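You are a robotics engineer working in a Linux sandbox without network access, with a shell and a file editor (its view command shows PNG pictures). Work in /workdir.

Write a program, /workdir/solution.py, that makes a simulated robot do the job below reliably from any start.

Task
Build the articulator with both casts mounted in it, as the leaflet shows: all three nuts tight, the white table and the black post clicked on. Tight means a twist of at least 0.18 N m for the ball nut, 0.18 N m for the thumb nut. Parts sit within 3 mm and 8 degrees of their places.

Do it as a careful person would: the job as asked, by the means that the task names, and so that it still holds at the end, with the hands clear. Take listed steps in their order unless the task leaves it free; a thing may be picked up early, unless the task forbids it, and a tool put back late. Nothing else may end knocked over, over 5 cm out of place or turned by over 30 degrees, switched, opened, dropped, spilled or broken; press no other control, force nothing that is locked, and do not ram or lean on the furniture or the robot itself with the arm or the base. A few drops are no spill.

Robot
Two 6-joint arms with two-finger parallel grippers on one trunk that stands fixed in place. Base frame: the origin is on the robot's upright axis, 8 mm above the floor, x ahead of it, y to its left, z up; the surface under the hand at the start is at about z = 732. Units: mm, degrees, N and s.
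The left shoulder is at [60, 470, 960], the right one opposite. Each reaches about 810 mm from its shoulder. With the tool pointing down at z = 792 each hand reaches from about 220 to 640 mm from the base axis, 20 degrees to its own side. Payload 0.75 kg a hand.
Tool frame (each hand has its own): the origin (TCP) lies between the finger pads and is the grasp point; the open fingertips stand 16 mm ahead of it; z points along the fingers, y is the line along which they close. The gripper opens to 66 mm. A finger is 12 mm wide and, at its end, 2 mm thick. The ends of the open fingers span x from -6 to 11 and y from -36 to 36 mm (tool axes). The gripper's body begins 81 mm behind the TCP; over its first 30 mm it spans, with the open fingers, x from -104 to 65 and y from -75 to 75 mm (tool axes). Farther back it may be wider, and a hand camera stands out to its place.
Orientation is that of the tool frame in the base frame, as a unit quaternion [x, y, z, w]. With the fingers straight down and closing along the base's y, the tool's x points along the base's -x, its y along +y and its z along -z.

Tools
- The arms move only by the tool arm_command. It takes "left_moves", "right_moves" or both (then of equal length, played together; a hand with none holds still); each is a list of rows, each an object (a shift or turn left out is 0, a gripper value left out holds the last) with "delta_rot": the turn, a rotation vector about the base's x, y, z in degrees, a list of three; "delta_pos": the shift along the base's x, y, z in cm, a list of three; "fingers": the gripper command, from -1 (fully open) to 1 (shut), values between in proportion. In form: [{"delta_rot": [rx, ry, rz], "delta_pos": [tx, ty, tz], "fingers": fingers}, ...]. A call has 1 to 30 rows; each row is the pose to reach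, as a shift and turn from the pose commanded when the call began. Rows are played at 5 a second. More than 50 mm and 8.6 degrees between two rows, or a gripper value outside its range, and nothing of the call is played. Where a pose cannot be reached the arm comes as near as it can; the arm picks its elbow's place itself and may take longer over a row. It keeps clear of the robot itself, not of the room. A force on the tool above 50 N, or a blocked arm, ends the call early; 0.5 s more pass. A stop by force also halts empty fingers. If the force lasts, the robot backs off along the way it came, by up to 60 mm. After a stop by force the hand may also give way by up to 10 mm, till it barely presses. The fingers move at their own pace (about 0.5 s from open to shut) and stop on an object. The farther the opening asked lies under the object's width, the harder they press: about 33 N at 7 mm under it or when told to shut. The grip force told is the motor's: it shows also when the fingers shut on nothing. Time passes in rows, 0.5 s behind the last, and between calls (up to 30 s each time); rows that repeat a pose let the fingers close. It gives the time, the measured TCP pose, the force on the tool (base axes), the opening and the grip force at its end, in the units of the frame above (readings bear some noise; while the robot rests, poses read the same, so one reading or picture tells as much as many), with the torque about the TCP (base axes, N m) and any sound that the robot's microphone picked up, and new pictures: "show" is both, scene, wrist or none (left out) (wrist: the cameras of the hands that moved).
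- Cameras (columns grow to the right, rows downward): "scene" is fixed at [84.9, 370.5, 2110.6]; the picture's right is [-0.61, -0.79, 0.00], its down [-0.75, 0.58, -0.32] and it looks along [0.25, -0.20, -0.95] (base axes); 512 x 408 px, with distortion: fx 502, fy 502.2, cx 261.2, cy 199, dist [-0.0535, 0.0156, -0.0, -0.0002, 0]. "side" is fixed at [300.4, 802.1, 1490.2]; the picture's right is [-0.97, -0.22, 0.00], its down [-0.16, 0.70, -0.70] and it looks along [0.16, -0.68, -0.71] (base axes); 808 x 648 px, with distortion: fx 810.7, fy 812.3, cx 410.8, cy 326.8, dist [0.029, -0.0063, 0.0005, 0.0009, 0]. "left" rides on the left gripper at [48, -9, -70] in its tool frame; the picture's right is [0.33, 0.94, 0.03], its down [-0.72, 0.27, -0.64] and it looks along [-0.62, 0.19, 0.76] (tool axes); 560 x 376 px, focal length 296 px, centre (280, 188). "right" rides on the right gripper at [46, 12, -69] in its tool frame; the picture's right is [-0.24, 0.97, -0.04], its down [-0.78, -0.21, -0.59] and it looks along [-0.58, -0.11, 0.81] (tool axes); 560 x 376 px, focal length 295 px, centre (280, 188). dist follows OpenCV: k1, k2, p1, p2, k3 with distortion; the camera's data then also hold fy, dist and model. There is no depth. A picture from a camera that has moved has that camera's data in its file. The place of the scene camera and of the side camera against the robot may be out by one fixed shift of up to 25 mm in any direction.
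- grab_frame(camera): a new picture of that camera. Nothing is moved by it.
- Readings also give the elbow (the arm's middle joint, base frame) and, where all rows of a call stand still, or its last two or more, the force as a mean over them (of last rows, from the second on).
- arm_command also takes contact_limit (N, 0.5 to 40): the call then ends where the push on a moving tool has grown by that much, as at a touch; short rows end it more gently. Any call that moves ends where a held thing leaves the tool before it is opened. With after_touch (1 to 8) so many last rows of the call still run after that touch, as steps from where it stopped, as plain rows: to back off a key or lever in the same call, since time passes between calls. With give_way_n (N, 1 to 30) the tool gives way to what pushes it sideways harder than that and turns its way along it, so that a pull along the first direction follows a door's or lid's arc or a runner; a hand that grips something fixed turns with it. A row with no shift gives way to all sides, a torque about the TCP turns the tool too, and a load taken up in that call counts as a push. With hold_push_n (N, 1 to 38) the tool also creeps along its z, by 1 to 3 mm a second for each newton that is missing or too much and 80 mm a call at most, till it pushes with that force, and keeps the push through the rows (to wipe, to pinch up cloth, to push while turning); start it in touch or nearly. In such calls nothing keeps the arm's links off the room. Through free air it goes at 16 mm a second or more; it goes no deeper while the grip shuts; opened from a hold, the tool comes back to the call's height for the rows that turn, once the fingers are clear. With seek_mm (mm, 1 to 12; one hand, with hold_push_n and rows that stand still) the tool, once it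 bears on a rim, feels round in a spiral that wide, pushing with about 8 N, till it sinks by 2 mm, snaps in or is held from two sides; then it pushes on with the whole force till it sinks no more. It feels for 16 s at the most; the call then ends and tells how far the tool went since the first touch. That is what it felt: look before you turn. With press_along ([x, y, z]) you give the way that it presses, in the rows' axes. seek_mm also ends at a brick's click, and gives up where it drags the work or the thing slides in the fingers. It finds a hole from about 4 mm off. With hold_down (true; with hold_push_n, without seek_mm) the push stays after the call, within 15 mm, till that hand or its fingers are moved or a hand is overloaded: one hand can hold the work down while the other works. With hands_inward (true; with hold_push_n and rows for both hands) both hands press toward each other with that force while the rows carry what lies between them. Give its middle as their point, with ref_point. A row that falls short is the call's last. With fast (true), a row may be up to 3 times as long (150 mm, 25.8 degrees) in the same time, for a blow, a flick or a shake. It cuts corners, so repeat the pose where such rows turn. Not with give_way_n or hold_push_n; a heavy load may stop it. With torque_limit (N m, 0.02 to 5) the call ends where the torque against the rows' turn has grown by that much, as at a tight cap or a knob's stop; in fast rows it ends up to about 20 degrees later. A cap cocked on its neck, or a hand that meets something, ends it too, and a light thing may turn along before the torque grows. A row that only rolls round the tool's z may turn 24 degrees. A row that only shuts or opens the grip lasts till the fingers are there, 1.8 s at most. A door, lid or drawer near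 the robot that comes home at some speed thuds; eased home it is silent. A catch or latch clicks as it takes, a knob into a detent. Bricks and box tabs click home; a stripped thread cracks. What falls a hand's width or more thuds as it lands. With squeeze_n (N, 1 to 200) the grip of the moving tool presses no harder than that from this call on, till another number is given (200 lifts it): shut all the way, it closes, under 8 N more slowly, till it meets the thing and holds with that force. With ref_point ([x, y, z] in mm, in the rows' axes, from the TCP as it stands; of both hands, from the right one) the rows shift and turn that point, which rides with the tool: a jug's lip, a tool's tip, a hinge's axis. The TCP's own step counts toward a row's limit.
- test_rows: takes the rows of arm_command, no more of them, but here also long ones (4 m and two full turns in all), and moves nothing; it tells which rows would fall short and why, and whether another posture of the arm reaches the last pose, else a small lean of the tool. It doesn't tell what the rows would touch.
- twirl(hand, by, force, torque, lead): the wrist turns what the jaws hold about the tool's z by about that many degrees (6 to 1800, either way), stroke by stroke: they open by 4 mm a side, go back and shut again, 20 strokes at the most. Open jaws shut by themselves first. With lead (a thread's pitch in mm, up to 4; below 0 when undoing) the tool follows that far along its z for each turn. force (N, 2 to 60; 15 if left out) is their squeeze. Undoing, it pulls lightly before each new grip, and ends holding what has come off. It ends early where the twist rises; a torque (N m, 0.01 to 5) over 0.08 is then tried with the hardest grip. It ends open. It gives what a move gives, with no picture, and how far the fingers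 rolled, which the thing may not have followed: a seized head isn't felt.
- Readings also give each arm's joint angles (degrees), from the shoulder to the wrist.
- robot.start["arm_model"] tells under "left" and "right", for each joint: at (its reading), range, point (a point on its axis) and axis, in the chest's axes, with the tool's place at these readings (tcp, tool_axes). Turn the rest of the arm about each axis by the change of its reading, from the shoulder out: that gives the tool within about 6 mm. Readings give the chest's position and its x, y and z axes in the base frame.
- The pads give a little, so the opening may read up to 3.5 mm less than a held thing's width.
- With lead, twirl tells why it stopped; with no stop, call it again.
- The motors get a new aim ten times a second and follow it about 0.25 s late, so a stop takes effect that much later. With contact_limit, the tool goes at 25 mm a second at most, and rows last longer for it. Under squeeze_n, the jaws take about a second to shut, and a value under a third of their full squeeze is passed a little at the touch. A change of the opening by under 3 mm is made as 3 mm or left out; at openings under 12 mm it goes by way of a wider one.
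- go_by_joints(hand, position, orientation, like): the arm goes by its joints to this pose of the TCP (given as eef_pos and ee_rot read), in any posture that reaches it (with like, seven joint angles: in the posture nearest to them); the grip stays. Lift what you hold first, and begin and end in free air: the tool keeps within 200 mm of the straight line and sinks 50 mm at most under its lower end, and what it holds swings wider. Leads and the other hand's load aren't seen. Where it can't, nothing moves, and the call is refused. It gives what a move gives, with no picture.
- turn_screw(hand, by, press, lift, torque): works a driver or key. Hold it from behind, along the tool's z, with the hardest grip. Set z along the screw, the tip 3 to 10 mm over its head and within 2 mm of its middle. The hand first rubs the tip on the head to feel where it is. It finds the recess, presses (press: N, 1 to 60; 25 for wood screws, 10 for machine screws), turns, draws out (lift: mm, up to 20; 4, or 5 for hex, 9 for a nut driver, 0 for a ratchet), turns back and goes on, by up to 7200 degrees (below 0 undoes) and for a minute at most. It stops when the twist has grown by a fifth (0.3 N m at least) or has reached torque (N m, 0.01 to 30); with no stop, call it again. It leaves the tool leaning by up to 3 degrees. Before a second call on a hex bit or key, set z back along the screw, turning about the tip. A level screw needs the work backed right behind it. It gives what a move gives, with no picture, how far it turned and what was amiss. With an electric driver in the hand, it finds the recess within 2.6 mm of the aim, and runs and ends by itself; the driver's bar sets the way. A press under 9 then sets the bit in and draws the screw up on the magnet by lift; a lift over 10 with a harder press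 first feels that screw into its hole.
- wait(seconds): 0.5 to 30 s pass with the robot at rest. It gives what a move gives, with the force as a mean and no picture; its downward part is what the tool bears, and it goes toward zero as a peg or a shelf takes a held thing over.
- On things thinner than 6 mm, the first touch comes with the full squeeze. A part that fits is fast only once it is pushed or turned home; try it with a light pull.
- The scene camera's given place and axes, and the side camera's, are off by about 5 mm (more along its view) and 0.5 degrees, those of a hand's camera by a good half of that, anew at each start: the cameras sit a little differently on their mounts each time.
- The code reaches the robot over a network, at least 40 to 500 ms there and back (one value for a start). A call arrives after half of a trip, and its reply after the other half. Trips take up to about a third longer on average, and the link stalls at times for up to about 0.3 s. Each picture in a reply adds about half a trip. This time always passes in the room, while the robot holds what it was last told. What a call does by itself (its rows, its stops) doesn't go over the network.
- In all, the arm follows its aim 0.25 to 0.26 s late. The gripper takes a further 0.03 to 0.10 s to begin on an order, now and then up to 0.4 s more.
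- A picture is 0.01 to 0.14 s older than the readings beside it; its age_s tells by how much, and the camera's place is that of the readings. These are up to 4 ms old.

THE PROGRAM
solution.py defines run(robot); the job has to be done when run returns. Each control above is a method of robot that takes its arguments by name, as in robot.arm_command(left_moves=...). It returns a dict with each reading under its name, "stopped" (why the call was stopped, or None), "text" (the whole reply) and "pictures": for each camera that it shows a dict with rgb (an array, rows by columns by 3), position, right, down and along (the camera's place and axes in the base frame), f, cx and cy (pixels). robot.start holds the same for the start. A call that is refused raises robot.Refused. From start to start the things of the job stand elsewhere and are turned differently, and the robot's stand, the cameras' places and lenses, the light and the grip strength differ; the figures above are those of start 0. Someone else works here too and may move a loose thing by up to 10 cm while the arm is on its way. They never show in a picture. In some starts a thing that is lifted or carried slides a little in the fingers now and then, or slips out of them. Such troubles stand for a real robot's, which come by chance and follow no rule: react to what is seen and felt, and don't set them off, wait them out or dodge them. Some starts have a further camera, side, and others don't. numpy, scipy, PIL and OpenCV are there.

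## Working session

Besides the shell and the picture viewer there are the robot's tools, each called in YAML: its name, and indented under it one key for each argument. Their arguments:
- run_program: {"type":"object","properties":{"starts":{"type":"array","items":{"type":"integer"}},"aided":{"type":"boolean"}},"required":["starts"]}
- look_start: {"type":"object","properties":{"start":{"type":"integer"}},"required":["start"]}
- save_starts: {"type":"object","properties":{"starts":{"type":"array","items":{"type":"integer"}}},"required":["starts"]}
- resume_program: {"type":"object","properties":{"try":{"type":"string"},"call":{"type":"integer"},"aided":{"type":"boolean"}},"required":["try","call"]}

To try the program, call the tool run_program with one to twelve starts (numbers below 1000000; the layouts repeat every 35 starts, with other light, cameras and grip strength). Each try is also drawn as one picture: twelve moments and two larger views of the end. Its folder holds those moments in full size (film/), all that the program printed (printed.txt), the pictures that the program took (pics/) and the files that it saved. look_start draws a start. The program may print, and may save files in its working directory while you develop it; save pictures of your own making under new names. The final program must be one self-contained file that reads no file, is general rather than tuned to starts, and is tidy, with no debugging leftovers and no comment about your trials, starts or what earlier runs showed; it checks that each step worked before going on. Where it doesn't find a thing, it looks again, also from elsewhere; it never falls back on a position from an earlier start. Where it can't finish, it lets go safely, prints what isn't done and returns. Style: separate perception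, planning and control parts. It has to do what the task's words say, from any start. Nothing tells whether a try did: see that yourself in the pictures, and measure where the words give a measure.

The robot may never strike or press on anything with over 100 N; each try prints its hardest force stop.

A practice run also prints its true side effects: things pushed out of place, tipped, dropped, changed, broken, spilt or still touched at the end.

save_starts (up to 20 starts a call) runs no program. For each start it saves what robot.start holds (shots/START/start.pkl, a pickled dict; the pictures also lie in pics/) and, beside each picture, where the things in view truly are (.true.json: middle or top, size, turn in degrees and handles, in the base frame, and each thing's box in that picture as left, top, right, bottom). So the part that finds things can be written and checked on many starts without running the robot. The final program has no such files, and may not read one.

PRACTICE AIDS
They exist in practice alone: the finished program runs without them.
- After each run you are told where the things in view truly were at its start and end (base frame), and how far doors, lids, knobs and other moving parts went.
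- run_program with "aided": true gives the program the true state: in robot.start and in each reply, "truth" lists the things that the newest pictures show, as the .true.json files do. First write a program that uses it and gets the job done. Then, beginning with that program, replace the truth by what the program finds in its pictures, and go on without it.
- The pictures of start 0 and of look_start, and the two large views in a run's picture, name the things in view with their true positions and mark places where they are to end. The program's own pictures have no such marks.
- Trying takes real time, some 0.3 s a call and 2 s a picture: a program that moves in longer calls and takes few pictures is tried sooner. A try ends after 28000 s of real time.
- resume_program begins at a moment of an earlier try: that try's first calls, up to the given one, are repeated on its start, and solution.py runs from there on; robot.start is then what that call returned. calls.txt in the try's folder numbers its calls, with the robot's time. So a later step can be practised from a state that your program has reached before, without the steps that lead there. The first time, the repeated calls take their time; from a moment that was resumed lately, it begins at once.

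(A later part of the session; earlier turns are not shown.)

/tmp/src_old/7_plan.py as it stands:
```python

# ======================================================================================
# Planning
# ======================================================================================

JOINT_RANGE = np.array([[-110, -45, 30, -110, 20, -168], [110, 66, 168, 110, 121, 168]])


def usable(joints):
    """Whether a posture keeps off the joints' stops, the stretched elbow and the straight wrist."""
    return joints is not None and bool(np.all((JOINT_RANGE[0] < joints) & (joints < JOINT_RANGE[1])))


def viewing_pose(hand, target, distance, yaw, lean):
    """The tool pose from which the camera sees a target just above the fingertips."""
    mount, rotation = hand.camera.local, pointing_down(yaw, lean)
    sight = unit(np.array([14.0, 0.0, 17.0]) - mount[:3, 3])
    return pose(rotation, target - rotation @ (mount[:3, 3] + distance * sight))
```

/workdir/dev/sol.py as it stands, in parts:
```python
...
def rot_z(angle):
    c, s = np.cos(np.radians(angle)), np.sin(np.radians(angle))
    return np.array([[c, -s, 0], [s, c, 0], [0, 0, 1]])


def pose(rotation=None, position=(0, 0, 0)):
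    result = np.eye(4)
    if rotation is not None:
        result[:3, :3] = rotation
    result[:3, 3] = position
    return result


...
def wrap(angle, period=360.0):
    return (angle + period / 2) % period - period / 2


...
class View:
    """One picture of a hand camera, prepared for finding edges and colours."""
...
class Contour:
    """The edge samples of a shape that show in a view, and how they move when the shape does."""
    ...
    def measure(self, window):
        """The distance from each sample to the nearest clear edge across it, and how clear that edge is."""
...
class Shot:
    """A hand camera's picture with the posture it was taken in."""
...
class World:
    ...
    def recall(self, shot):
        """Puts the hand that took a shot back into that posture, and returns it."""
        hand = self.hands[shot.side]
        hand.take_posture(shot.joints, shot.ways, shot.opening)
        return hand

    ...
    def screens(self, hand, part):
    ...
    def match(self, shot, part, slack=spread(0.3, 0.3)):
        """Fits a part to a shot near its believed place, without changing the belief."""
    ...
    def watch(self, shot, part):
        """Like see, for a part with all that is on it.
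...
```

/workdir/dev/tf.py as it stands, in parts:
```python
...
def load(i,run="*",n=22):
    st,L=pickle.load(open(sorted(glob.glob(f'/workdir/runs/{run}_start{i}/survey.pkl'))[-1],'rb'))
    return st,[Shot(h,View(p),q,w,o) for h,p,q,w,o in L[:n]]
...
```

View /workdir/view/a.png

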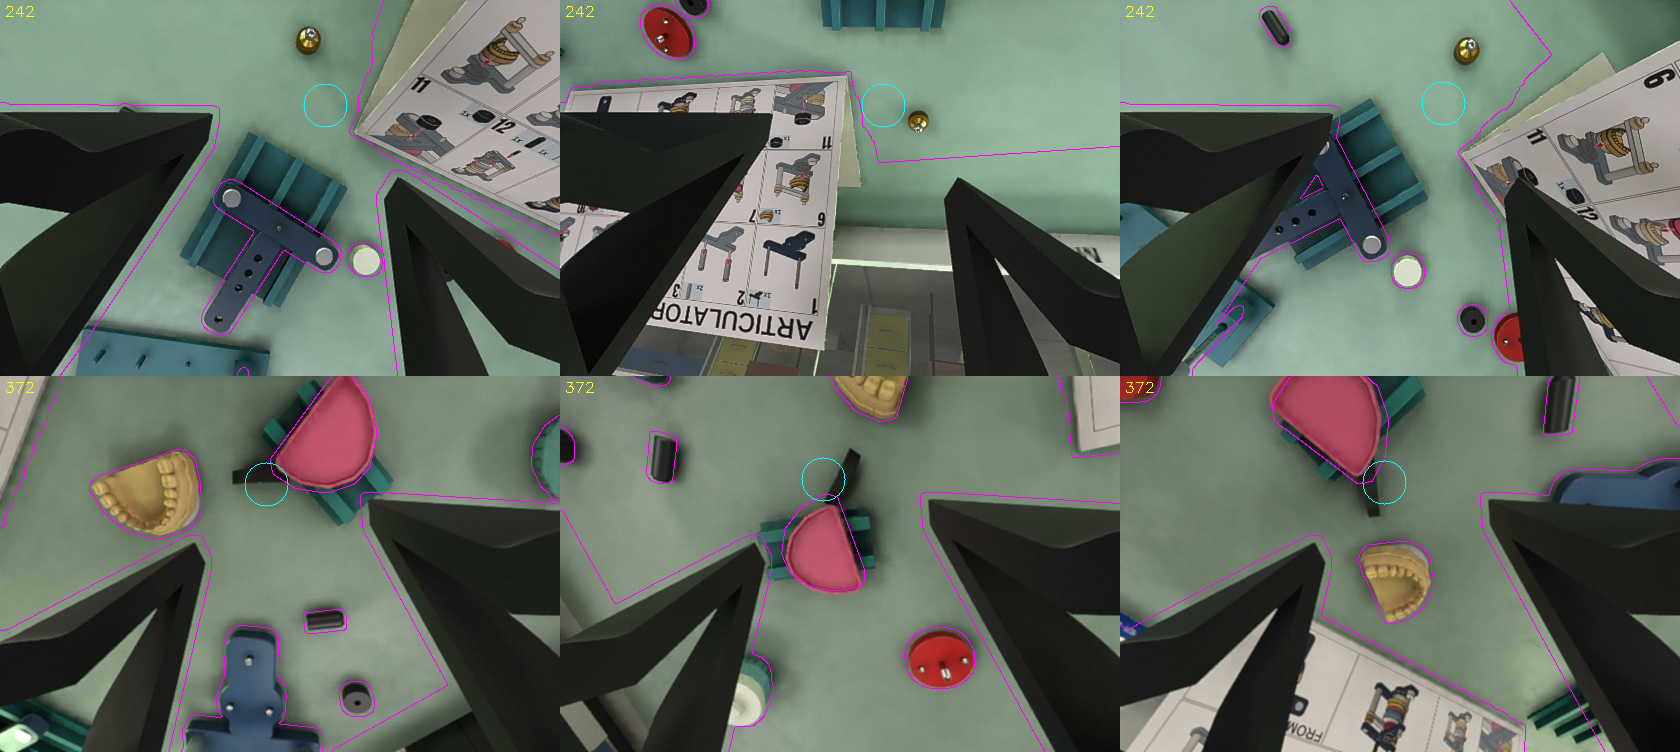

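```bash
cd /workdir && sed -n 76,330p src/7_plan.py
```

```text
NUT_PAD = np.array([2.2, 0.0, 17.0])  # the point of the fingertips that lies on the axis of a nut

JOINT_RANGE = np.array([[-110, -45, 27, -125, 18, -168], [110, 68, 168, 125, 123, 168]])
JOINT_EASE = np.array([[-90, -30, 45, -70, 35, -150], [90, 60, 150, 70, 110, 150]])
OTHER = {"left": "right", "right": "left"}
RELAY_COST = 12.0  # of putting a part down on the way and taking it anew
CRUISES = ((40, 595), (85, 590), (125, 585), (160, 575), (195, 565), (230, 540), (270, 520))  # height, farthest reach
BACK_ROW = 590.0  # tall things may stand farther ahead than this
HEAVING_REACH = 525.0  # with its hand farther out than this, a shoulder may be too weak to raise the frame
SOLE = np.array([spot for spot in level_grid(np.array(FRAME.shape.bounds)[:, :2], 6.0).reshape(-1, 3) + 5 * UP
                 if any(solid.distance(spot[None]) < 2 for solid in FRAME.shape.solids)])


def strain(joints):
    """A cost that grows toward the joints' stops, the stretched elbow and the straight wrist."""
    beyond = np.maximum(*[(joints - ease) / (limit - ease) for ease, limit in zip(JOINT_EASE, JOINT_RANGE)]).clip(0)
    return np.where(beyond < 1, 3 * beyond ** 2, np.inf).sum(axis=-1)


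def tremor(joints, step):
    """A cost on a stretched arm, whose hand shakes, for a step that builds on the loose stack of casts."""
    return ((58 - joints[..., 2]).clip(0) / 5) ** 2 * bool(step and step.guide is not FRAME)


@cache
def gripper_balls(opening):
    """Balls that fill the fingers, the gripper's body, its two cameras and the wrist: x, y, z and radius."""
    balls = [(0, y, -103, 27) for y in range(-57, 58, 19)] + [(0, 0, z, 45) for z in (-135, -165, -200)]
    balls += [(47, y, -78, 20) for y in (-10, 10)] + [(35, 0, -102, 27), (-82, 0, -108, 32)]
    balls += [(-42, y, -108, 28) for y in (-16, 16)] + [(x, y, -86, 8) for x in (-23, 23) for y in (-70, -48, 48, 70)]
    for z in (16, 14, 11, 7, 2, -4, -11, -19, -28, -37, -46, -57, -68, -78):
        back, front, inner, outer = (np.interp(-z, (-17, 16, 45, 80), edge) for edge in
                                     ((-1.8, -12, -21, -26), (8.2, 14, 25, 14), (0.1, 3.2, 6, 8), (1.7, 16, 31, 25)))
        radius = min((outer - inner) / 2, 6.0)
        balls += [(x, side * (opening / 2 + y), z, radius) for x in np.linspace(back + radius, front - radius, 4)
                  for y in {inner + radius, outer - radius} for side in (-1, 1)]
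    return np.array(balls, float)


@dataclass
class Grasp:
    tool: np.ndarray  # in the part's axes
    width: float
    cost: float

    @property
    def opening(self):
        return min(round(self.width) + 15, FULL_OPENING)


@cache
def upright_grasps(kind, scale):
    """The ways to take an upright part, leaning about the line that the fingers close along or tilting across it."""
    hold, result = HOLDS[kind], []
    ways = product(hold.lines, (0, 180), LEANS, hold.tilts, hold.shallows)
    for (width, *spot, yaw), flip, lean, tilt, shallow in ways:
        rotation, slant = pointing_down(yaw + flip, lean) @ rot_x(tilt), abs(np.sin(np.radians(tilt)))
        rise = shallow * np.clip(hold.top - 3 - hold.tips - slant * width / 2, 0, 20 * slant)
        tips = hold.tips + 5 * abs(rotation[2, 0]) + rise
        depth = max(0.0, min(6.0, (hold.top - tips) / 2))
        tip = scale * np.array([*spot, tips]) - depth * rotation[:, 2] * (1, 1, 0) / rotation[2, 2]
        ideal = np.add(hold.lines[0][:3], (0, *-hold.offset * rot_z(yaw + flip)[:2, 0]))
        cost = (lean / 26) ** 2 + (tilt / 8) ** 2 + rise / 2 + np.abs((width, *spot) - ideal) @ (0.6, 0.05, 0.05)
        grasp = Grasp(pose(rotation, tip - rotation @ FINGERTIP), scale * width, cost)
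        body = gripper_balls(grasp.opening)
        body = body[body[:, 2] < -30]
        if min((solid.distance(carry(grasp.tool, body[:, :3])) - body[:, 3]).min() for solid in kind.shape.solids) > 3:
            result.append(grasp)
    return result


def nearest(parts, place):
    return min(parts, key=lambda part: np.linalg.norm((part.place() - place)[:3, 3]))


@dataclass
class Leg:
    """One hand takes a part and puts it at a place, turned there to one of its twins."""

    cost: float = np.inf
    side: str = None
    grasp: Grasp = None
    place: np.ndarray = None
    twin: np.ndarray = None


class Obstacles:
    """What a hand has to keep clear of, with the parts at given places."""

    def __init__(self, bench, layout, solids=()):
        self.bench, self.solids, self.known = bench, [*bench.solids, *solids], {}
        self.bodies = [(part.shape, invert(bench.world.sized(place))) for part, place in layout.items()]

    def gaps(self, points, radii, far):
        """How far balls stay from each of the obstacles that are near them."""
        bench = self.bench
        heights = np.where(radii > 8, bench.read(bench.broad_heights, points), bench.read(bench.heights, points))
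        gaps = [(points[:, 2] - radii - heights - bench.world.bench_height).min()]
        gaps += [(solid.distance(points) - radii).min() for solid in self.solids]
        for shape, back in self.bodies:
            local = carry(back, points)
            near = np.maximum(shape.bounds[0] - local, local - shape.bounds[1]).max(axis=1) < far + radii
            if near.any():
                gaps.append(min((solid.distance(local[near]) - radii[near]).min() for solid in shape.solids))
        return np.array(gaps)

    def crowding(self, tool, opening):
        """A cost that grows as a hand nears something at a pose or on its way back out of it."""
        key = np.rint(tool * (100, 100, 100, 1)).astype(int).tobytes(), opening
            balls = gripper_balls(opening)
            points, large = carry(tool, balls[:, :3]), balls[:, 3] > 8
            way_out = [points[large] - back * tool[:3, 2] for back in (28, 55)]
            gaps = self.gaps(np.vstack([points + 3 * UP, *way_out]), np.append(balls[:, 3], [balls[large, 3]] * 2), 12)
            cost = np.sum((12 - gaps).clip(0) / 16 + (5 - gaps).clip(0) ** 2 / 3 + 5 * (-gaps).clip(0))
            self.known[key] = np.inf if gaps.min() < -9 else cost


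class Planner:
    """Chooses grasps, relays, the place to build at and the ways through the air."""

    def __init__(self, world, bench):
        self.world, self.bench = world, bench
        self.setbacks = []  # the tool poses at which the present step has gone wrong

    def layout(self, without=None):
        return {part: part.place() for part in self.world.parts if part is not without}

    # ---- Grasps ----

    def grasps(self, kind, place):
        """The ways to take a part that lies at a place."""
        if not upright(place):
            return self.odd_grasps(kind, place)
        return upright_grasps(kind, round(self.world.scale, 2))

    def odd_grasps(self, kind, place):
        """The ways to take a part that lies on its side or on its head: across its main body."""
        body = kind.shape.body
        corners = self.world.scale * body.corners
        above = self.world.scale * (body.centre - kind.shape.corners) @ place[2, :3]
        along = heading(place[:3, 2] if abs(place[2, 2]) < (0.8 if kind.period else 0.95) else place[:3, 0])
        turns, result = range(0, 360, 15 if abs(place[2, 2]) > 0.95 and not kind.period else 90), []
        for turn, tilt, lean in product(turns, SLANTS[:11], LEANS):
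            rotation = place[:3, :3].T @ pointing_down(along + turn, lean) @ rot_x(tilt)
            width, askew = np.ptp(corners @ rotation[:, 1]), wrap(angle_between(rotation[:, 1], UP), 90)
            if width < FULL_OPENING - 6 and abs(askew) < max(12, abs(tilt) + 1):
                room = above.max() - 1.5 - 5 * abs(np.sin(np.radians(lean)))
                depth = np.clip(room / np.cos(np.radians(lean)), 2.5, 5.0)
                tool = pose(rotation, self.world.scale * body.centre - rotation @ (FINGERTIP - depth * UP))
                result.append(Grasp(tool, width, (lean / 45) ** 2 + (tilt / 10) ** 2 + (askew / 8) ** 2))
        return result

    def wariness(self, tools):
        """A cost on tool poses like those at which the step has gone wrong, so that it is tried in another way."""
        return sum(5 * np.exp(-np.sum((tools - other)[..., :3, :3] ** 2, axis=(-2, -1)) / 0.3
                              - np.sum((tools - other)[..., :2, 3] ** 2, axis=-1) / 30 ** 2) for other in self.setbacks)

    def leg(self, part, start, place, obstacles, sides=SHOULDER, step=None):
        """The best way to take a part from one place to another in one go."""
        grasps = self.grasps(part.kind, start)
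        if step and (step.fastening == "screw" or step.kind is POST):
            grasps = [grasp for grasp in grasps if grasp.tool[2, 2] < -0.999]
        tools, turns = np.array([grasp.tool for grasp in grasps]).reshape(-1, 4, 4), twins(part.kind)
        own = np.array([grasp.cost for grasp in grasps]) * (5 if part.kind is PIN else 2 if step else 1)
        picks, puts, best = start @ tools, (place @ turns)[:, None] @ tools, Leg()
        own = own + self.wariness(picks) + self.wariness(puts)
        for side in sides:
            hand = self.world.hands[side]
            costs = own + strain(hand.joints_for(picks)) + np.where(puts[..., 2, 2] < -0.64, 0, np.inf)
            if part.kind is FRAME:
                hands = (self.drag(side, start) @ picks @ shift(z=-110))[:, :2, 3]
                costs += ((np.linalg.norm(hands - SHOULDER[side][:2], axis=1) - HEAVING_REACH).clip(0) / 9) ** 2
            some = np.nonzero(costs < np.inf)
            down, up = (hand.joints_for(shift(z=rise) @ puts[some]) for rise in (0, step.entry + 10 if step else 10))
            costs[some] += np.maximum(strain(down), strain(up)) + tremor(down, step)
            for turn, index in zip(*np.unravel_index(np.argsort(costs, axis=None), costs.shape)):
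                cost, grasp = costs[turn, index], grasps[index]
                if cost >= best.cost - 1.5:
                    break
                cost += obstacles.crowding(picks[index], grasp.opening)
                if cost < best.cost:
                    cost += obstacles.crowding(puts[turn, index], round(grasp.width) + 6)
                if cost < best.cost:
                    best = Leg(cost, side, grasp, place, turns[turn])
        return best

    def taking_cost(self, part, start, obstacles):
        """What it costs to take a part up at a place, wherever it is to go."""
        grasps, least = self.grasps(part.kind, start), np.inf
        picks = start @ np.array([grasp.tool for grasp in grasps]).reshape(-1, 4, 4)
        strains = np.min([strain(hand.joints_for(picks)) for hand in self.world.hands.values()], axis=0)
        costs = strains + [grasp.cost for grasp in grasps]
        for index in np.argsort(costs):
            if costs[index] >= least - 1.5:
                break
            least = min(least, costs[index] + obstacles.crowding(picks[index], grasps[index].opening))
        return least

    def drag(self, side, start):
        """The slide over bare bench that brings the frame from a place to where a hand can lift it."""
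        room, inward = self.bench.room(self.layout(self.world.part(FRAME))), (SHOULDER[side] - start[:3, 3]) * (1, 1, 0)
        ways = np.array([rot_z(yaw) @ unit(inward) for yaw in range(-60, 61, 10)])
        slides = ways[:, None] * np.arange(0, 130, 5)[:, None]
        margins = self.bench.read(room, slides[:, :, None] + carry(self.world.sized(start), SOLE)).min(axis=2)
        free = np.minimum.accumulate(margins, axis=1) >= np.clip(margins[0, 0], 4, 10)
        slides = np.vstack([np.zeros(3), slides[free]])
        costs = np.linalg.norm(inward - slides, axis=1).clip(HEAVING_REACH - 10) + 0.2 * np.linalg.norm(slides, axis=1)
        return shift(*slides[costs.argmin()])

    def relay_spots(self, part, layout):
        """Bare spots of the bench that lie well for both hands or for one."""
        spots, room = self.bench.spots, self.bench.room(layout) - np.hypot(*part.shape.corners[:, :2].T).max()
        reaches = [abs(np.linalg.norm((spots - shoulder)[..., :2], axis=-1) - 470) for shoulder in SHOULDER.values()]
        costs, result = np.where(room > 10, 1.5 * (65 - room).clip(0), np.inf), []
        for reach in [np.maximum(*reaches)] * 4 + [reach + 0.2 * np.maximum(*reaches) for reach in reaches] * 2:
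            cell = np.unravel_index(np.argmin(costs + reach), costs.shape)
            if costs[cell] < np.inf:
                result.append(spots[cell] + self.world.bench_height * UP)
                costs[np.linalg.norm(spots - spots[cell], axis=-1) < 55] = np.inf
        return result

    def way(self, part, start, seat, obstacles, sides, step, spots, relays=2, early=None):
        """The first leg of the best way to a seat with so many relays at most, and that way's whole cost.

        The leg to the first stop may be gone ahead of time, among the `early` obstacles."""
        first = self.leg(part, start, seat, obstacles, sides, step) if upright(start) or part.kind is PIN else Leg()
        least = first.cost
        for (released, settled, drawback), spot in product(self.stops(part, start, relays), spots):
            if least < RELAY_COST * (1 if upright(settled) else 2) + drawback + 4:
                break
            leg = self.leg(part, start, resting(part.shape, released, spot, self.world.scale), early or obstacles)
            cost = leg.cost + RELAY_COST + drawback
            if cost < least:
                place = resting(part.shape, settled, spot, self.world.scale)
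                cost += self.way(part, place, seat, obstacles, sides, step, [spot], 0 if upright(settled) else 1)[1]
            if cost < least:
                first, least = leg, cost
        return first, least

    @staticmethod
    def stops(part, start, relays):
        """How a part can be put down on its way: its posture as it is let go and as it then settles, and a cost."""
        yaws, stops = range(0, part.kind.period or 1, 30), []
        if relays and start[2, 2] > -0.8 and part.kind is not PIN:
            stops += [(rot_z(yaw), rot_z(yaw), 0) for yaw in yaws]
        if relays > 1 and not upright(start):
            width, height = np.ptp(part.shape.body.corners, axis=0)[1:]
            brink = np.degrees(np.arctan2(width, height)) - 20  # a slant from which it falls upright
            stops += [(rot_z(yaw) @ rot_x(-brink), rot_z(yaw), 6) for yaw in range(0, 360, 45) if brink > 30]
            stops += [(rot_z(yaw) @ rot_x(-90), rot_z(yaw) @ rot_x(-90), 0) for yaw in range(0, 360, 45)]
        return stops

    def next_leg(self, part, seat, sides=SHOULDER, step=None):
```

```bash
cd /workdir && sed -n 331,545p src/7_plan.py
```

```text
        layout = self.layout(part)
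        obstacles, spots = Obstacles(self.bench, layout), self.relay_spots(part, layout)
        return self.way(part, part.place(), seat, obstacles, sides, step, spots)

    def fits(self, side, place):
        """Whether a hand can put what it holds at a place."""
        part, hand = self.world.load(side), self.world.hands[side]
        tool = place @ invert(part.local)
        reached = np.abs(hand.joints_near(tool) - hand.joints_for(tool)).max() < 0.1
        return reached and Obstacles(self.bench, self.layout(part)).crowding(tool, round(hand.opening) + 3) < 60

    def way_out(self, part):
        """How far a part in a hand has to go straight up to be clear of whatever it may be stuck on or in."""
        over_frame = invert(self.world.part(FRAME).place()) @ part.place()
        return max([20.0] + [step.seat[2] + step.entry + 12 - over_frame[2, 3] for step in STEPS
                             if step.kind is part.kind and np.linalg.norm(over_frame[:2, 3] - step.seat[:2]) < 12])

    def put_away(self, side):
        """A place on the bare bench where a hand can stand what it holds, or else lay it."""
        part, hand = self.world.load(side), self.world.hands[side]
        layout, rotation = self.layout(part), part.place()[:3, :3]
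        lying = Rotation.align_vectors([rotation[:, 2] * (1, 1, 0) + 1e-6], [rotation[:, 2]])[0].as_matrix() @ rotation
        obstacles, best = Obstacles(self.bench, layout), (np.inf, None)
        postures = ((np.inf if part.kind is PIN else 0, np.eye(3)), (100, lying), (200, rotation))
        for (drawback, posture), spot, yaw in product(postures, self.relay_spots(part, layout), range(0, 360, 30)):
            place = resting(part.shape, rot_z(yaw) @ posture, spot, self.world.scale)
            tool = place @ invert(part.local)
            cost = strain(hand.joints_for(tool)) + drawback
            if cost < best[0] and tool[2, 2] < -0.55:
                cost += obstacles.crowding(tool, round(hand.opening) + 9)
                best = min(best, (cost, place), key=lambda way: way[0])
        return best[1]

    # ---- Pressing ----

    def poke(self, sides, point, obstacles, lean_cost):
        """The cost, hand and tool pose with which shut fingertips press best on a point."""
        yaws, leans = np.array(list(product(range(0, 360, 15), (0, -8, 8, -16, 16, -24, 24, -32, 32)))).T
        tools = np.array([pose(rotation, point + 5 * abs(rotation[2, 0]) * UP - rotation @ FINGERTIP)
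                          for rotation in map(pointing_down, yaws, leans)])
        best = np.inf, None, None
        for side in sides:
            costs = lean_cost * (leans / 16) ** 2 + strain(self.world.hands[side].joints_for(tools))
            for index in np.argsort(costs):
                if costs[index] >= best[0] - 1.0:
                    break
                cost = costs[index] + obstacles.crowding(tools[index], 0)
                best = min(best, (cost, side, tools[index]), key=lambda way: way[0])
        return best

    @staticmethod
    def sweep(side, seat):
        """The room that a hand and its forearm take up while they turn a nut."""
        x, y, z = seat[:3, 3]
        joints = chain(side, inverse(side, pose(pointing_down(0), (x, y, z + 25))))[1]
        forearm = Solid(*[ring(60, joint[2] + rise, *joint[:2], 8) for joint in joints[2:4] for rise in (-55, 55)])
        return [forearm, drum(95, z + 65, z + 170, x, y, 12), drum(122, z + 100, z + 190, x, y, 12)]

    def brace(self, side, frame, seat, layout):
        """How the other hand holds the frame down while this one turns a nut."""
        point = carry(self.world.sized(frame), np.array([0.0, -36.0, 13.3]))
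        return self.poke([OTHER[side]], point, Obstacles(self.bench, layout, self.sweep(side, seat)), 0.3)

    def screwing_sides(self, step, frame, layout):
        """The hands that can turn a step's nut, each with its cost."""
        seat, costs = self.seat(step, frame), {}
        for side, hand in self.world.hands.items():
            outward = pointing_down(heading(seat[:3, 3] - SHOULDER[side]))
            joints = hand.joints_for(pose(outward, seat[:3, 3] + 45 * UP))
            cost = 4 * strain(joints)
            if cost < np.inf and step.kind is BALL_NUT:
                cost += self.brace(side, frame, seat, layout)[0]
            if cost < 28:
                costs[side] = cost + tremor(joints, step)
        return {side: cost for side, cost in costs.items() if cost < min(costs.values()) + 5}

    # ---- The place to build at ----

    def seat(self, step, frame):
        return frame @ shift(*self.world.scale * np.array(step.seat))

    def rehearse(self, frame):
        """Goes through the steps with the frame at a place.

        Gives each step with its part, its seat, the other parts' places by then and the hands that can do it."""
        layout, loose = {**self.layout(), self.world.part(FRAME): frame}, self.world.parts
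        for step in STEPS:
            seat = self.seat(step, frame)
            part = nearest([part for part in loose if part.kind is step.kind], seat)
            loose.remove(part)
            del layout[part]
            screwed = step.fastening == "screw"
            sides = self.screwing_sides(step, frame, layout) if screwed else dict.fromkeys(SHOULDER, 0)
            yield step, part, seat, layout, sides
            layout[part] = seat

    def building_cost(self, frame, limit, rough):
        """What the steps would cost with the frame at a place, counted only up to a limit.

        A rough count takes the stops of a relay to be easy."""
        total = 0.0
        for step, part, seat, layout, sides in self.rehearse(frame):
            start, obstacles = part.place(), Obstacles(self.bench, layout)
            cost = self.leg(part, start, seat, obstacles, sides, step).cost if upright(start) else np.inf
            if cost > RELAY_COST + 4 and rough:
                putting = self.leg(part, shift(z=60) @ seat, seat, obstacles, sides, step).cost
                cost = min(cost, RELAY_COST + putting + min(100, self.taking_cost(part, start, obstacles)))
            elif cost > RELAY_COST + 4:
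                cost = min(200, self.way(part, start, seat, obstacles, sides, step, self.relay_spots(part, layout))[1])
            total += cost + min(sides.values(), default=np.inf)
            if total >= limit:
                return np.inf
        return total

    def clearings(self):
        """The parts that the growing articulator would hem in, each with a leg that takes it elsewhere now."""
        for step, part, seat, layout, sides in self.rehearse(self.world.part(FRAME).place()):
            start, now, later = part.place(), Obstacles(self.bench, self.layout(part)), Obstacles(self.bench, layout)
            if self.taking_cost(part, start, later) > self.taking_cost(part, start, now) + RELAY_COST:
                spots = self.relay_spots(part, self.layout(part))
                leg = self.way(part, start, seat, later, sides, step, spots, early=now)[0]
                if leg.side and leg.place is not seat:
                    yield part, leg

    def clear_places(self, layout):
        """Places with room for the frame, those first from which the hands reach its nuts best."""
        room, options = self.bench.room(layout), []
        spots = self.bench.spots[::4, ::4].reshape(-1, 3) + self.world.bench_height * UP
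        spots = spots[(spots[:, 0] < 560) & (np.abs(spots[:, 1]) < 330) & (self.bench.read(room, spots) > 35)]
        nuts = np.array([step.seat for step in STEPS if step.fastening == "screw"])
        for yaw in range(0, 360, 15):
            margin = self.bench.read(room, spots[:, None] + self.world.scale * SOLE @ rot_z(yaw).T).min(axis=1)
            reaches = np.array([np.linalg.norm((spots[:, None] + nuts @ rot_z(yaw).T - shoulder)[..., :2], axis=-1)
                                for shoulder in SHOULDER.values()])
            costs = 3 * (reaches.min(axis=0).max(axis=1) - 525).clip(0) + reaches[..., -1].max(axis=0).clip(545)
            costs += np.where(margin > 8, 1.5 * (35 - margin).clip(0), np.inf)
            for _ in range(3):
                options.append((costs.min(), pose(rot_z(yaw), spots[costs.argmin()])))
                costs[np.linalg.norm(spots - spots[costs.argmin()], axis=1) < 50] = np.inf
        return [place for cost, place in sorted(options, key=lambda option: option[0]) if cost < np.inf]

    def site(self):
        """Where the frame should stand for the hands to build on it, or None if it stands well."""
        frame = self.world.part(FRAME)
        obstacles = Obstacles(self.bench, self.layout(frame))
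        ranked = [(self.building_cost(frame.place(), np.inf, True), 0.0, None)]
        for place in self.clear_places(self.layout(frame)):
            limit = min(option[0] for option in ranked) + 25
            if len(ranked) > 24 and limit < np.inf:
                break
            moving = RELAY_COST + min(self.leg(frame, frame.place(), place, obstacles).cost,
                                      2 * RELAY_COST + self.leg(frame, place, place, obstacles).cost)
            building = self.building_cost(place, limit - moving, True) if moving < limit else np.inf
            ranked.append((moving + building, moving, place))
        best, least = None, np.inf
        for rough, moving, place in sorted(ranked, key=lambda option: option[0])[:8]:
            if rough < least - 12:
                cost = moving + self.building_cost(frame.place() if place is None else place, least - moving, False)
                if cost < least:
                    best, least = place, cost
        return best

    # ---- Ways through the air ----

    def flight(self, side, start, goal, solids=()):
        """The postures that take a hand up, across above all that is in the way, and down."""
        hand, load, balls = self.world.hands[side], self.world.load(side), gripper_balls(FULL_OPENING)
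        if load:
            corners = carry(self.world.sized(load.local), load.shape.points[::max(1, len(load.shape.points) // 80)])
            balls = np.vstack([balls, np.column_stack([corners, np.full(len(corners), 4.0)])])
        obstacles = Obstacles(self.bench, self.layout(load), solids)

        def lifted(tool, share, cruise, reach):
            rise = max(0.0, self.world.bench_height + cruise - (carry(tool, balls[:, :3])[:, 2] - balls[:, 3]).min())
            reach += np.clip(np.linalg.norm(hand.span(tool)) - reach, 0, 602 - reach) * (1 - share ** 2)
            return hand.joints_near(shift(z=share * rise) @ tool, reach)

        best = -np.inf, None
        for cruise, reach in CRUISES[0 if load else 1:]:
            up, down = ([lifted(tool, share, cruise, reach) for share in (0.3, 0.65, 1.0)] for tool in (start, goal))
            count = int(np.abs((down[-1] - up[-1]) / (4.5, 6, 8, 8, 8, 8)).max()) + 2
            across = [lifted(hand.tool_at(mix), 1.0, cruise, reach) for mix in np.linspace(up[-1], down[-1], count)]
            tools = map(hand.tool_at, across)
            gap = min(obstacles.gaps(carry(tool, balls[:, :3]), balls[:, 3], 25).min() for tool in tools)
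            if gap > best[0]:
                best = gap, [*up, *across[1:-1], *down[::-1], hand.joints_near(goal)]
            if gap > 22:
                break
        path = best[1]
        return [joints for joints, after in zip(path, path[1:]) if np.abs(after - joints).max() > 0.3] + path[-1:]

    def viewpoints(self, target, distances):
        """Three hands and tool poses whose cameras see the bench around a point from different sides."""
        obstacles, options, chosen = Obstacles(self.bench, self.layout()), [], []
        free = [side for side in SHOULDER if not self.world.load(side)]
        for side, yaw, lean, distance in product(free, range(0, 360, 30), (-30, -15, 0, 15), distances):
            hand, rotation = self.world.hands[side], pointing_down(yaw, lean)
            eye = hand.camera.local[:3, 3]
            sight = rotation @ unit(FINGERTIP + (20, 0, 0) - eye)
            tool = pose(rotation, target - distance * sight - rotation @ eye)
            cost = strain(hand.joints_for(tool)) + ((lean + 12) / 25) ** 2 + distance / 60
            if cost < np.inf and tool[0, 3] < BACK_ROW and obstacles.crowding(shift(z=-25) @ tool, FULL_OPENING) < 1:
                options.append((cost, side, tool))
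        while options and len(chosen) < 3:
            _, side, tool = min(options, key=lambda option: option[0])
            chosen.append((side, tool))
            options = [(cost + 2 * (other != side) + 6 * max(0, view[:3, 0] @ tool[:3, 0]), other, view)
                       for cost, other, view in options]
        return sorted(chosen, key=lambda choice: choice[0])
```

```bash
cd /workdir/dev && cat ../src/4_belief.py | sed -n 1,128p; cat > yawt.py <<'E'
from tf import *
def curve(W,sh,p,yaws):
    h=W.recall(sh); pl=W.match(sh,p).place; o=[]; scr=W.screens(h,p)
    for y in yaws:
        c=Contour(sh.view,p.shape,pl@pose(rot_z(y)),W.scale,scr); g,cl=c.measure(1.6); o.append(np.average(cl/(1+(g/1.2)**2)**2,weights=c.weights))
    return np.array(o)
yaws=np.arange(-90,90,4.5)
for r in sorted(glob.glob('/workdir/runs/04[0-3]_start*')):
    line=r[-12:]
    for idx in (1,7):
        for fn in sorted(glob.glob(f'{r}/w*_{idx}.pkl'))[:2]:
            W,raw,i,T=pickle.load(open(fn,'rb')); sh=Shot(raw[0],View(raw[1]),*raw[2:]); p=W.kit[i]; W.watch(sh,p); t=time.time()
            s=curve(W,sh,p,yaws); b=yaws[s.argmax()]; line+=f' | {b:5.1f} {s.max():.2f} m{s.max()-s[np.abs(wrap(yaws-b,180))>15].max():.3f}'
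    print(line,round(time.time()-t,2))
E
OPENBLAS_NUM_THREADS=1 python yawt.py
```

```text
class Belief:
    """A Kalman filter over the kit's size and a tree of frames: arms, cameras, bench and parts."""

    def __init__(self):
        self.scale = 1.0
        self.covariance = np.array([[0.025 ** 2]])
        self.links = []

    def enrol(self, link, deviations):
        first = len(self.covariance)
        self.covariance = block_diag(self.covariance, np.diag(np.square(deviations)))
        self.links.append(link)
        return slice(first, len(self.covariance))

    def snapshot(self):
        return self.scale, self.covariance.copy(), [dict(vars(link)) for link in self.links]

    def restore(self, snapshot):
        self.scale, self.covariance = snapshot[0], snapshot[1].copy()
        for link, state in zip(self.links, snapshot[2]):
            vars(link).update(state)

    def loosen(self, link, deviations, about=np.eye(4)):
        """Allows for a frame having moved, along and about the axes of a place in it."""
        ways = adjoint(about) * deviations
        self.covariance[link.span, link.span] += ways @ ways.T

    def restart(self, link, parent, local, deviations, about=np.eye(4)):
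        link.parent, link.local = parent, local
        self.covariance[link.span] = 0
        self.covariance[:, link.span] = 0
        self.loosen(link, deviations, about)

    def fade(self, link, memory, deviations):
        """Lets a small error that changes with the posture keep only a share of its value."""
        link.local = from_twist(memory * to_twist(link.local))
        self.covariance[link.span] *= memory
        self.covariance[:, link.span] *= memory
        self.loosen(link, deviations * np.sqrt(1 - memory ** 2))

    def relation(self, base, link):
        """The place of one frame in another, and how its twist depends on the unknowns."""
        slopes = np.zeros((6, len(self.covariance)))
        place = link.place(slopes, 1)
        return invert(base.place(slopes, -1)) @ place, adjoint(invert(place)) @ slopes

    def appearance(self, camera, link):
        """Like relation, for a picture, in which a bigger part looks like a nearer one."""
        place, slopes = self.relation(camera, link)
        slopes[:3, 0] = -place[:3, 3] @ place[:3, :3]
        return place, slopes

    def doubt(self, slopes):
        return slopes @ self.covariance @ slopes.T

    def hand_over(self, link, parent):
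        """From now on the frame moves with another parent."""
        link.local, slopes = self.relation(parent, link)
        link.parent = parent
        change = np.eye(len(self.covariance))
        change[link.span] = slopes
        self.covariance = change @ self.covariance @ change.T

    def correct(self, slopes, information, pull):
        """Takes in a measurement, given as its information matrix and that matrix times its residual."""
        shared = self.covariance @ slopes.T
        gain = shared @ np.linalg.inv(np.eye(len(slopes)) + information @ slopes @ shared)
        self.covariance = self.covariance - gain @ information @ shared.T
        self.covariance = (self.covariance + self.covariance.T) / 2
        change = gain @ pull
        self.scale *= 1 + change[0]
        for link in self.links:
            link.nudge(change[link.span])

    def assume(self, base, link, place, deviations, about=np.eye(4)):
        """Takes in that a frame lies near a place in another."""
        believed, slopes = self.relation(base, link)
        information = np.diag(1 / np.square(deviations))
        residual = to_twist(invert(believed @ about) @ place @ about)
        self.correct(adjoint(invert(about)) @ slopes, information, information @ residual)


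class Link:
    """A frame with an uncertain place in its parent's."""

    def __init__(self, belief, parent, local, deviations):
        self.parent, self.local = parent, local
        self.span = belief.enrol(self, deviations)

    def place(self, slopes=None, sign=1):
        """The place in the base frame. Adds to `slopes` how it moves with the unknowns."""
        place = self.local if self.parent is None else self.parent.place(slopes, sign) @ self.local
        if slopes is not None:
            slopes[:, self.span] += sign * adjoint(place)
        return place

    def nudge(self, change):
        self.local = self.local @ from_twist(change)


class ArmLink:
    """A tool frame behind joints that read wrong by an offset, and by some play in the way they last turned."""

    OFFSET = (0.5, 0.5, 0.5, 2.0, 2.0, 2.3)
    PLAY = (0.05, 0.05, 0.05, 0.12, 0.12, 0.12)

    def __init__(self, belief, side):
        self.side = side
        self.stand = Link(belief, None, pose(None, SHOULDER[side]), spread(1.0, 0.15))
        self.joints, self.ways, self.errors = np.zeros(6), np.zeros(6), np.zeros(12)
        self.span = belief.enrol(self, self.OFFSET + self.PLAY)

    @property
    def misreading(self):
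        return self.errors[:6] + self.errors[6:] * self.ways

    def place(self, slopes=None, sign=1):
        stand = self.stand.place(slopes, sign) @ pose(None, -SHOULDER[self.side])
        place, points, axes = chain(self.side, self.joints + self.misreading)
        if slopes is not None:
            screws = np.radians(np.hstack([np.cross(points, axes), axes]).T)
            slopes[:, self.span] += sign * np.hstack([screws, screws * self.ways])
        return stand @ place

    def nudge(self, change):
        self.errors = self.errors + change
Traceback (most recent call last):
  File "/workdir/dev/yawt.py", line 14, in <module>
    print(line,round(time.time()-t,2))
                                 ^
NameError: name 't' is not defined
```

```bash
cd /workdir/dev && sed -i 's/^yaws=np.arange(-90,90,4.5)/yaws=np.arange(-90,90,4.5); t=time.time()/' yawt.py && OPENBLAS_NUM_THREADS=1 python yawt.py
```

```text
040_start126 0.0
040_start131 |   0.0 0.82 m0.099 |   4.5 0.82 m0.060 |   0.0 0.91 m0.248 |   0.0 0.87 m0.244 0.07
040_start132 |   0.0 0.85 m0.126 |   0.0 0.77 m0.089 |   0.0 0.89 m0.273 |   0.0 0.87 m0.249 0.06
040_start135 0.06
040_start136 |   0.0 0.81 m0.103 |   0.0 0.78 m0.114 |   0.0 0.88 m0.238 |   0.0 0.88 m0.255 0.06
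040_start137 0.06
040_start138 0.06
040_start139 |   0.0 0.72 m0.105 |   0.0 0.76 m0.112 |   0.0 0.89 m0.248 |   0.0 0.87 m0.240 0.06
041_start126 |   0.0 0.87 m0.107 |   0.0 0.78 m0.109 |   0.0 0.89 m0.260 |   0.0 0.87 m0.243 0.06
041_start135 |   0.0 0.72 m0.046 |   0.0 0.67 m0.060 |   0.0 0.89 m0.250 |   0.0 0.88 m0.255 0.07
041_start137 |   0.0 0.84 m0.092 |   0.0 0.80 m0.062 |   0.0 0.89 m0.187 |   0.0 0.89 m0.204 0.08
041_start138 |   0.0 0.81 m0.108 |   0.0 0.76 m0.076 |   0.0 0.83 m0.171 |   0.0 0.77 m0.125 0.07
041_start143 |   0.0 0.68 m0.073 |   0.0 0.56 m0.069 |   0.0 0.87 m0.231 |   0.0 0.85 m0.213 0.07
041_start151 |   4.5 0.81 m0.041 |   0.0 0.81 m0.095 |   0.0 0.84 m0.208 |   0.0 0.77 m0.179 0.07
041_start155 |   0.0 0.71 m0.052 |   0.0 0.60 m0.048 |   0.0 0.89 m0.219 |   0.0 0.88 m0.220 0.06
041_start157 |   0.0 0.83 m0.091 |   0.0 0.82 m0.091 |   0.0 0.89 m0.219 |   0.0 0.86 m0.189 0.07
042_start140 0.07
042_start141 0.07
043_start142 |   0.0 0.81 m0.105 |   0.0 0.80 m0.112 |   0.0 0.90 m0.281 |   0.0 0.85 m0.241 0.07
043_start144 |   0.0 0.88 m0.239 |   0.0 0.85 m0.245 0.08
043_start145 | -67.5 0.86 m0.095 | -67.5 0.82 m0.073 |   0.0 0.80 m0.114 |   0.0 0.73 m0.105 0.09
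043_start146 |   0.0 0.85 m0.064 |   0.0 0.83 m0.077 |   0.0 0.89 m0.179 |   0.0 0.88 m0.194 0.06
043_start147 |   0.0 0.81 m0.100 |   0.0 0.79 m0.105 |   0.0 0.85 m0.221 |   0.0 0.86 m0.230 0.06
043_start148 |   0.0 0.82 m0.082 |   0.0 0.77 m0.072 |   0.0 0.88 m0.208 |   0.0 0.85 m0.199 0.06
043_start149 |   0.0 0.79 m0.079 |   0.0 0.77 m0.071 |   0.0 0.88 m0.233 |   0.0 0.86 m0.233 0.08
043_start150 0.08
```

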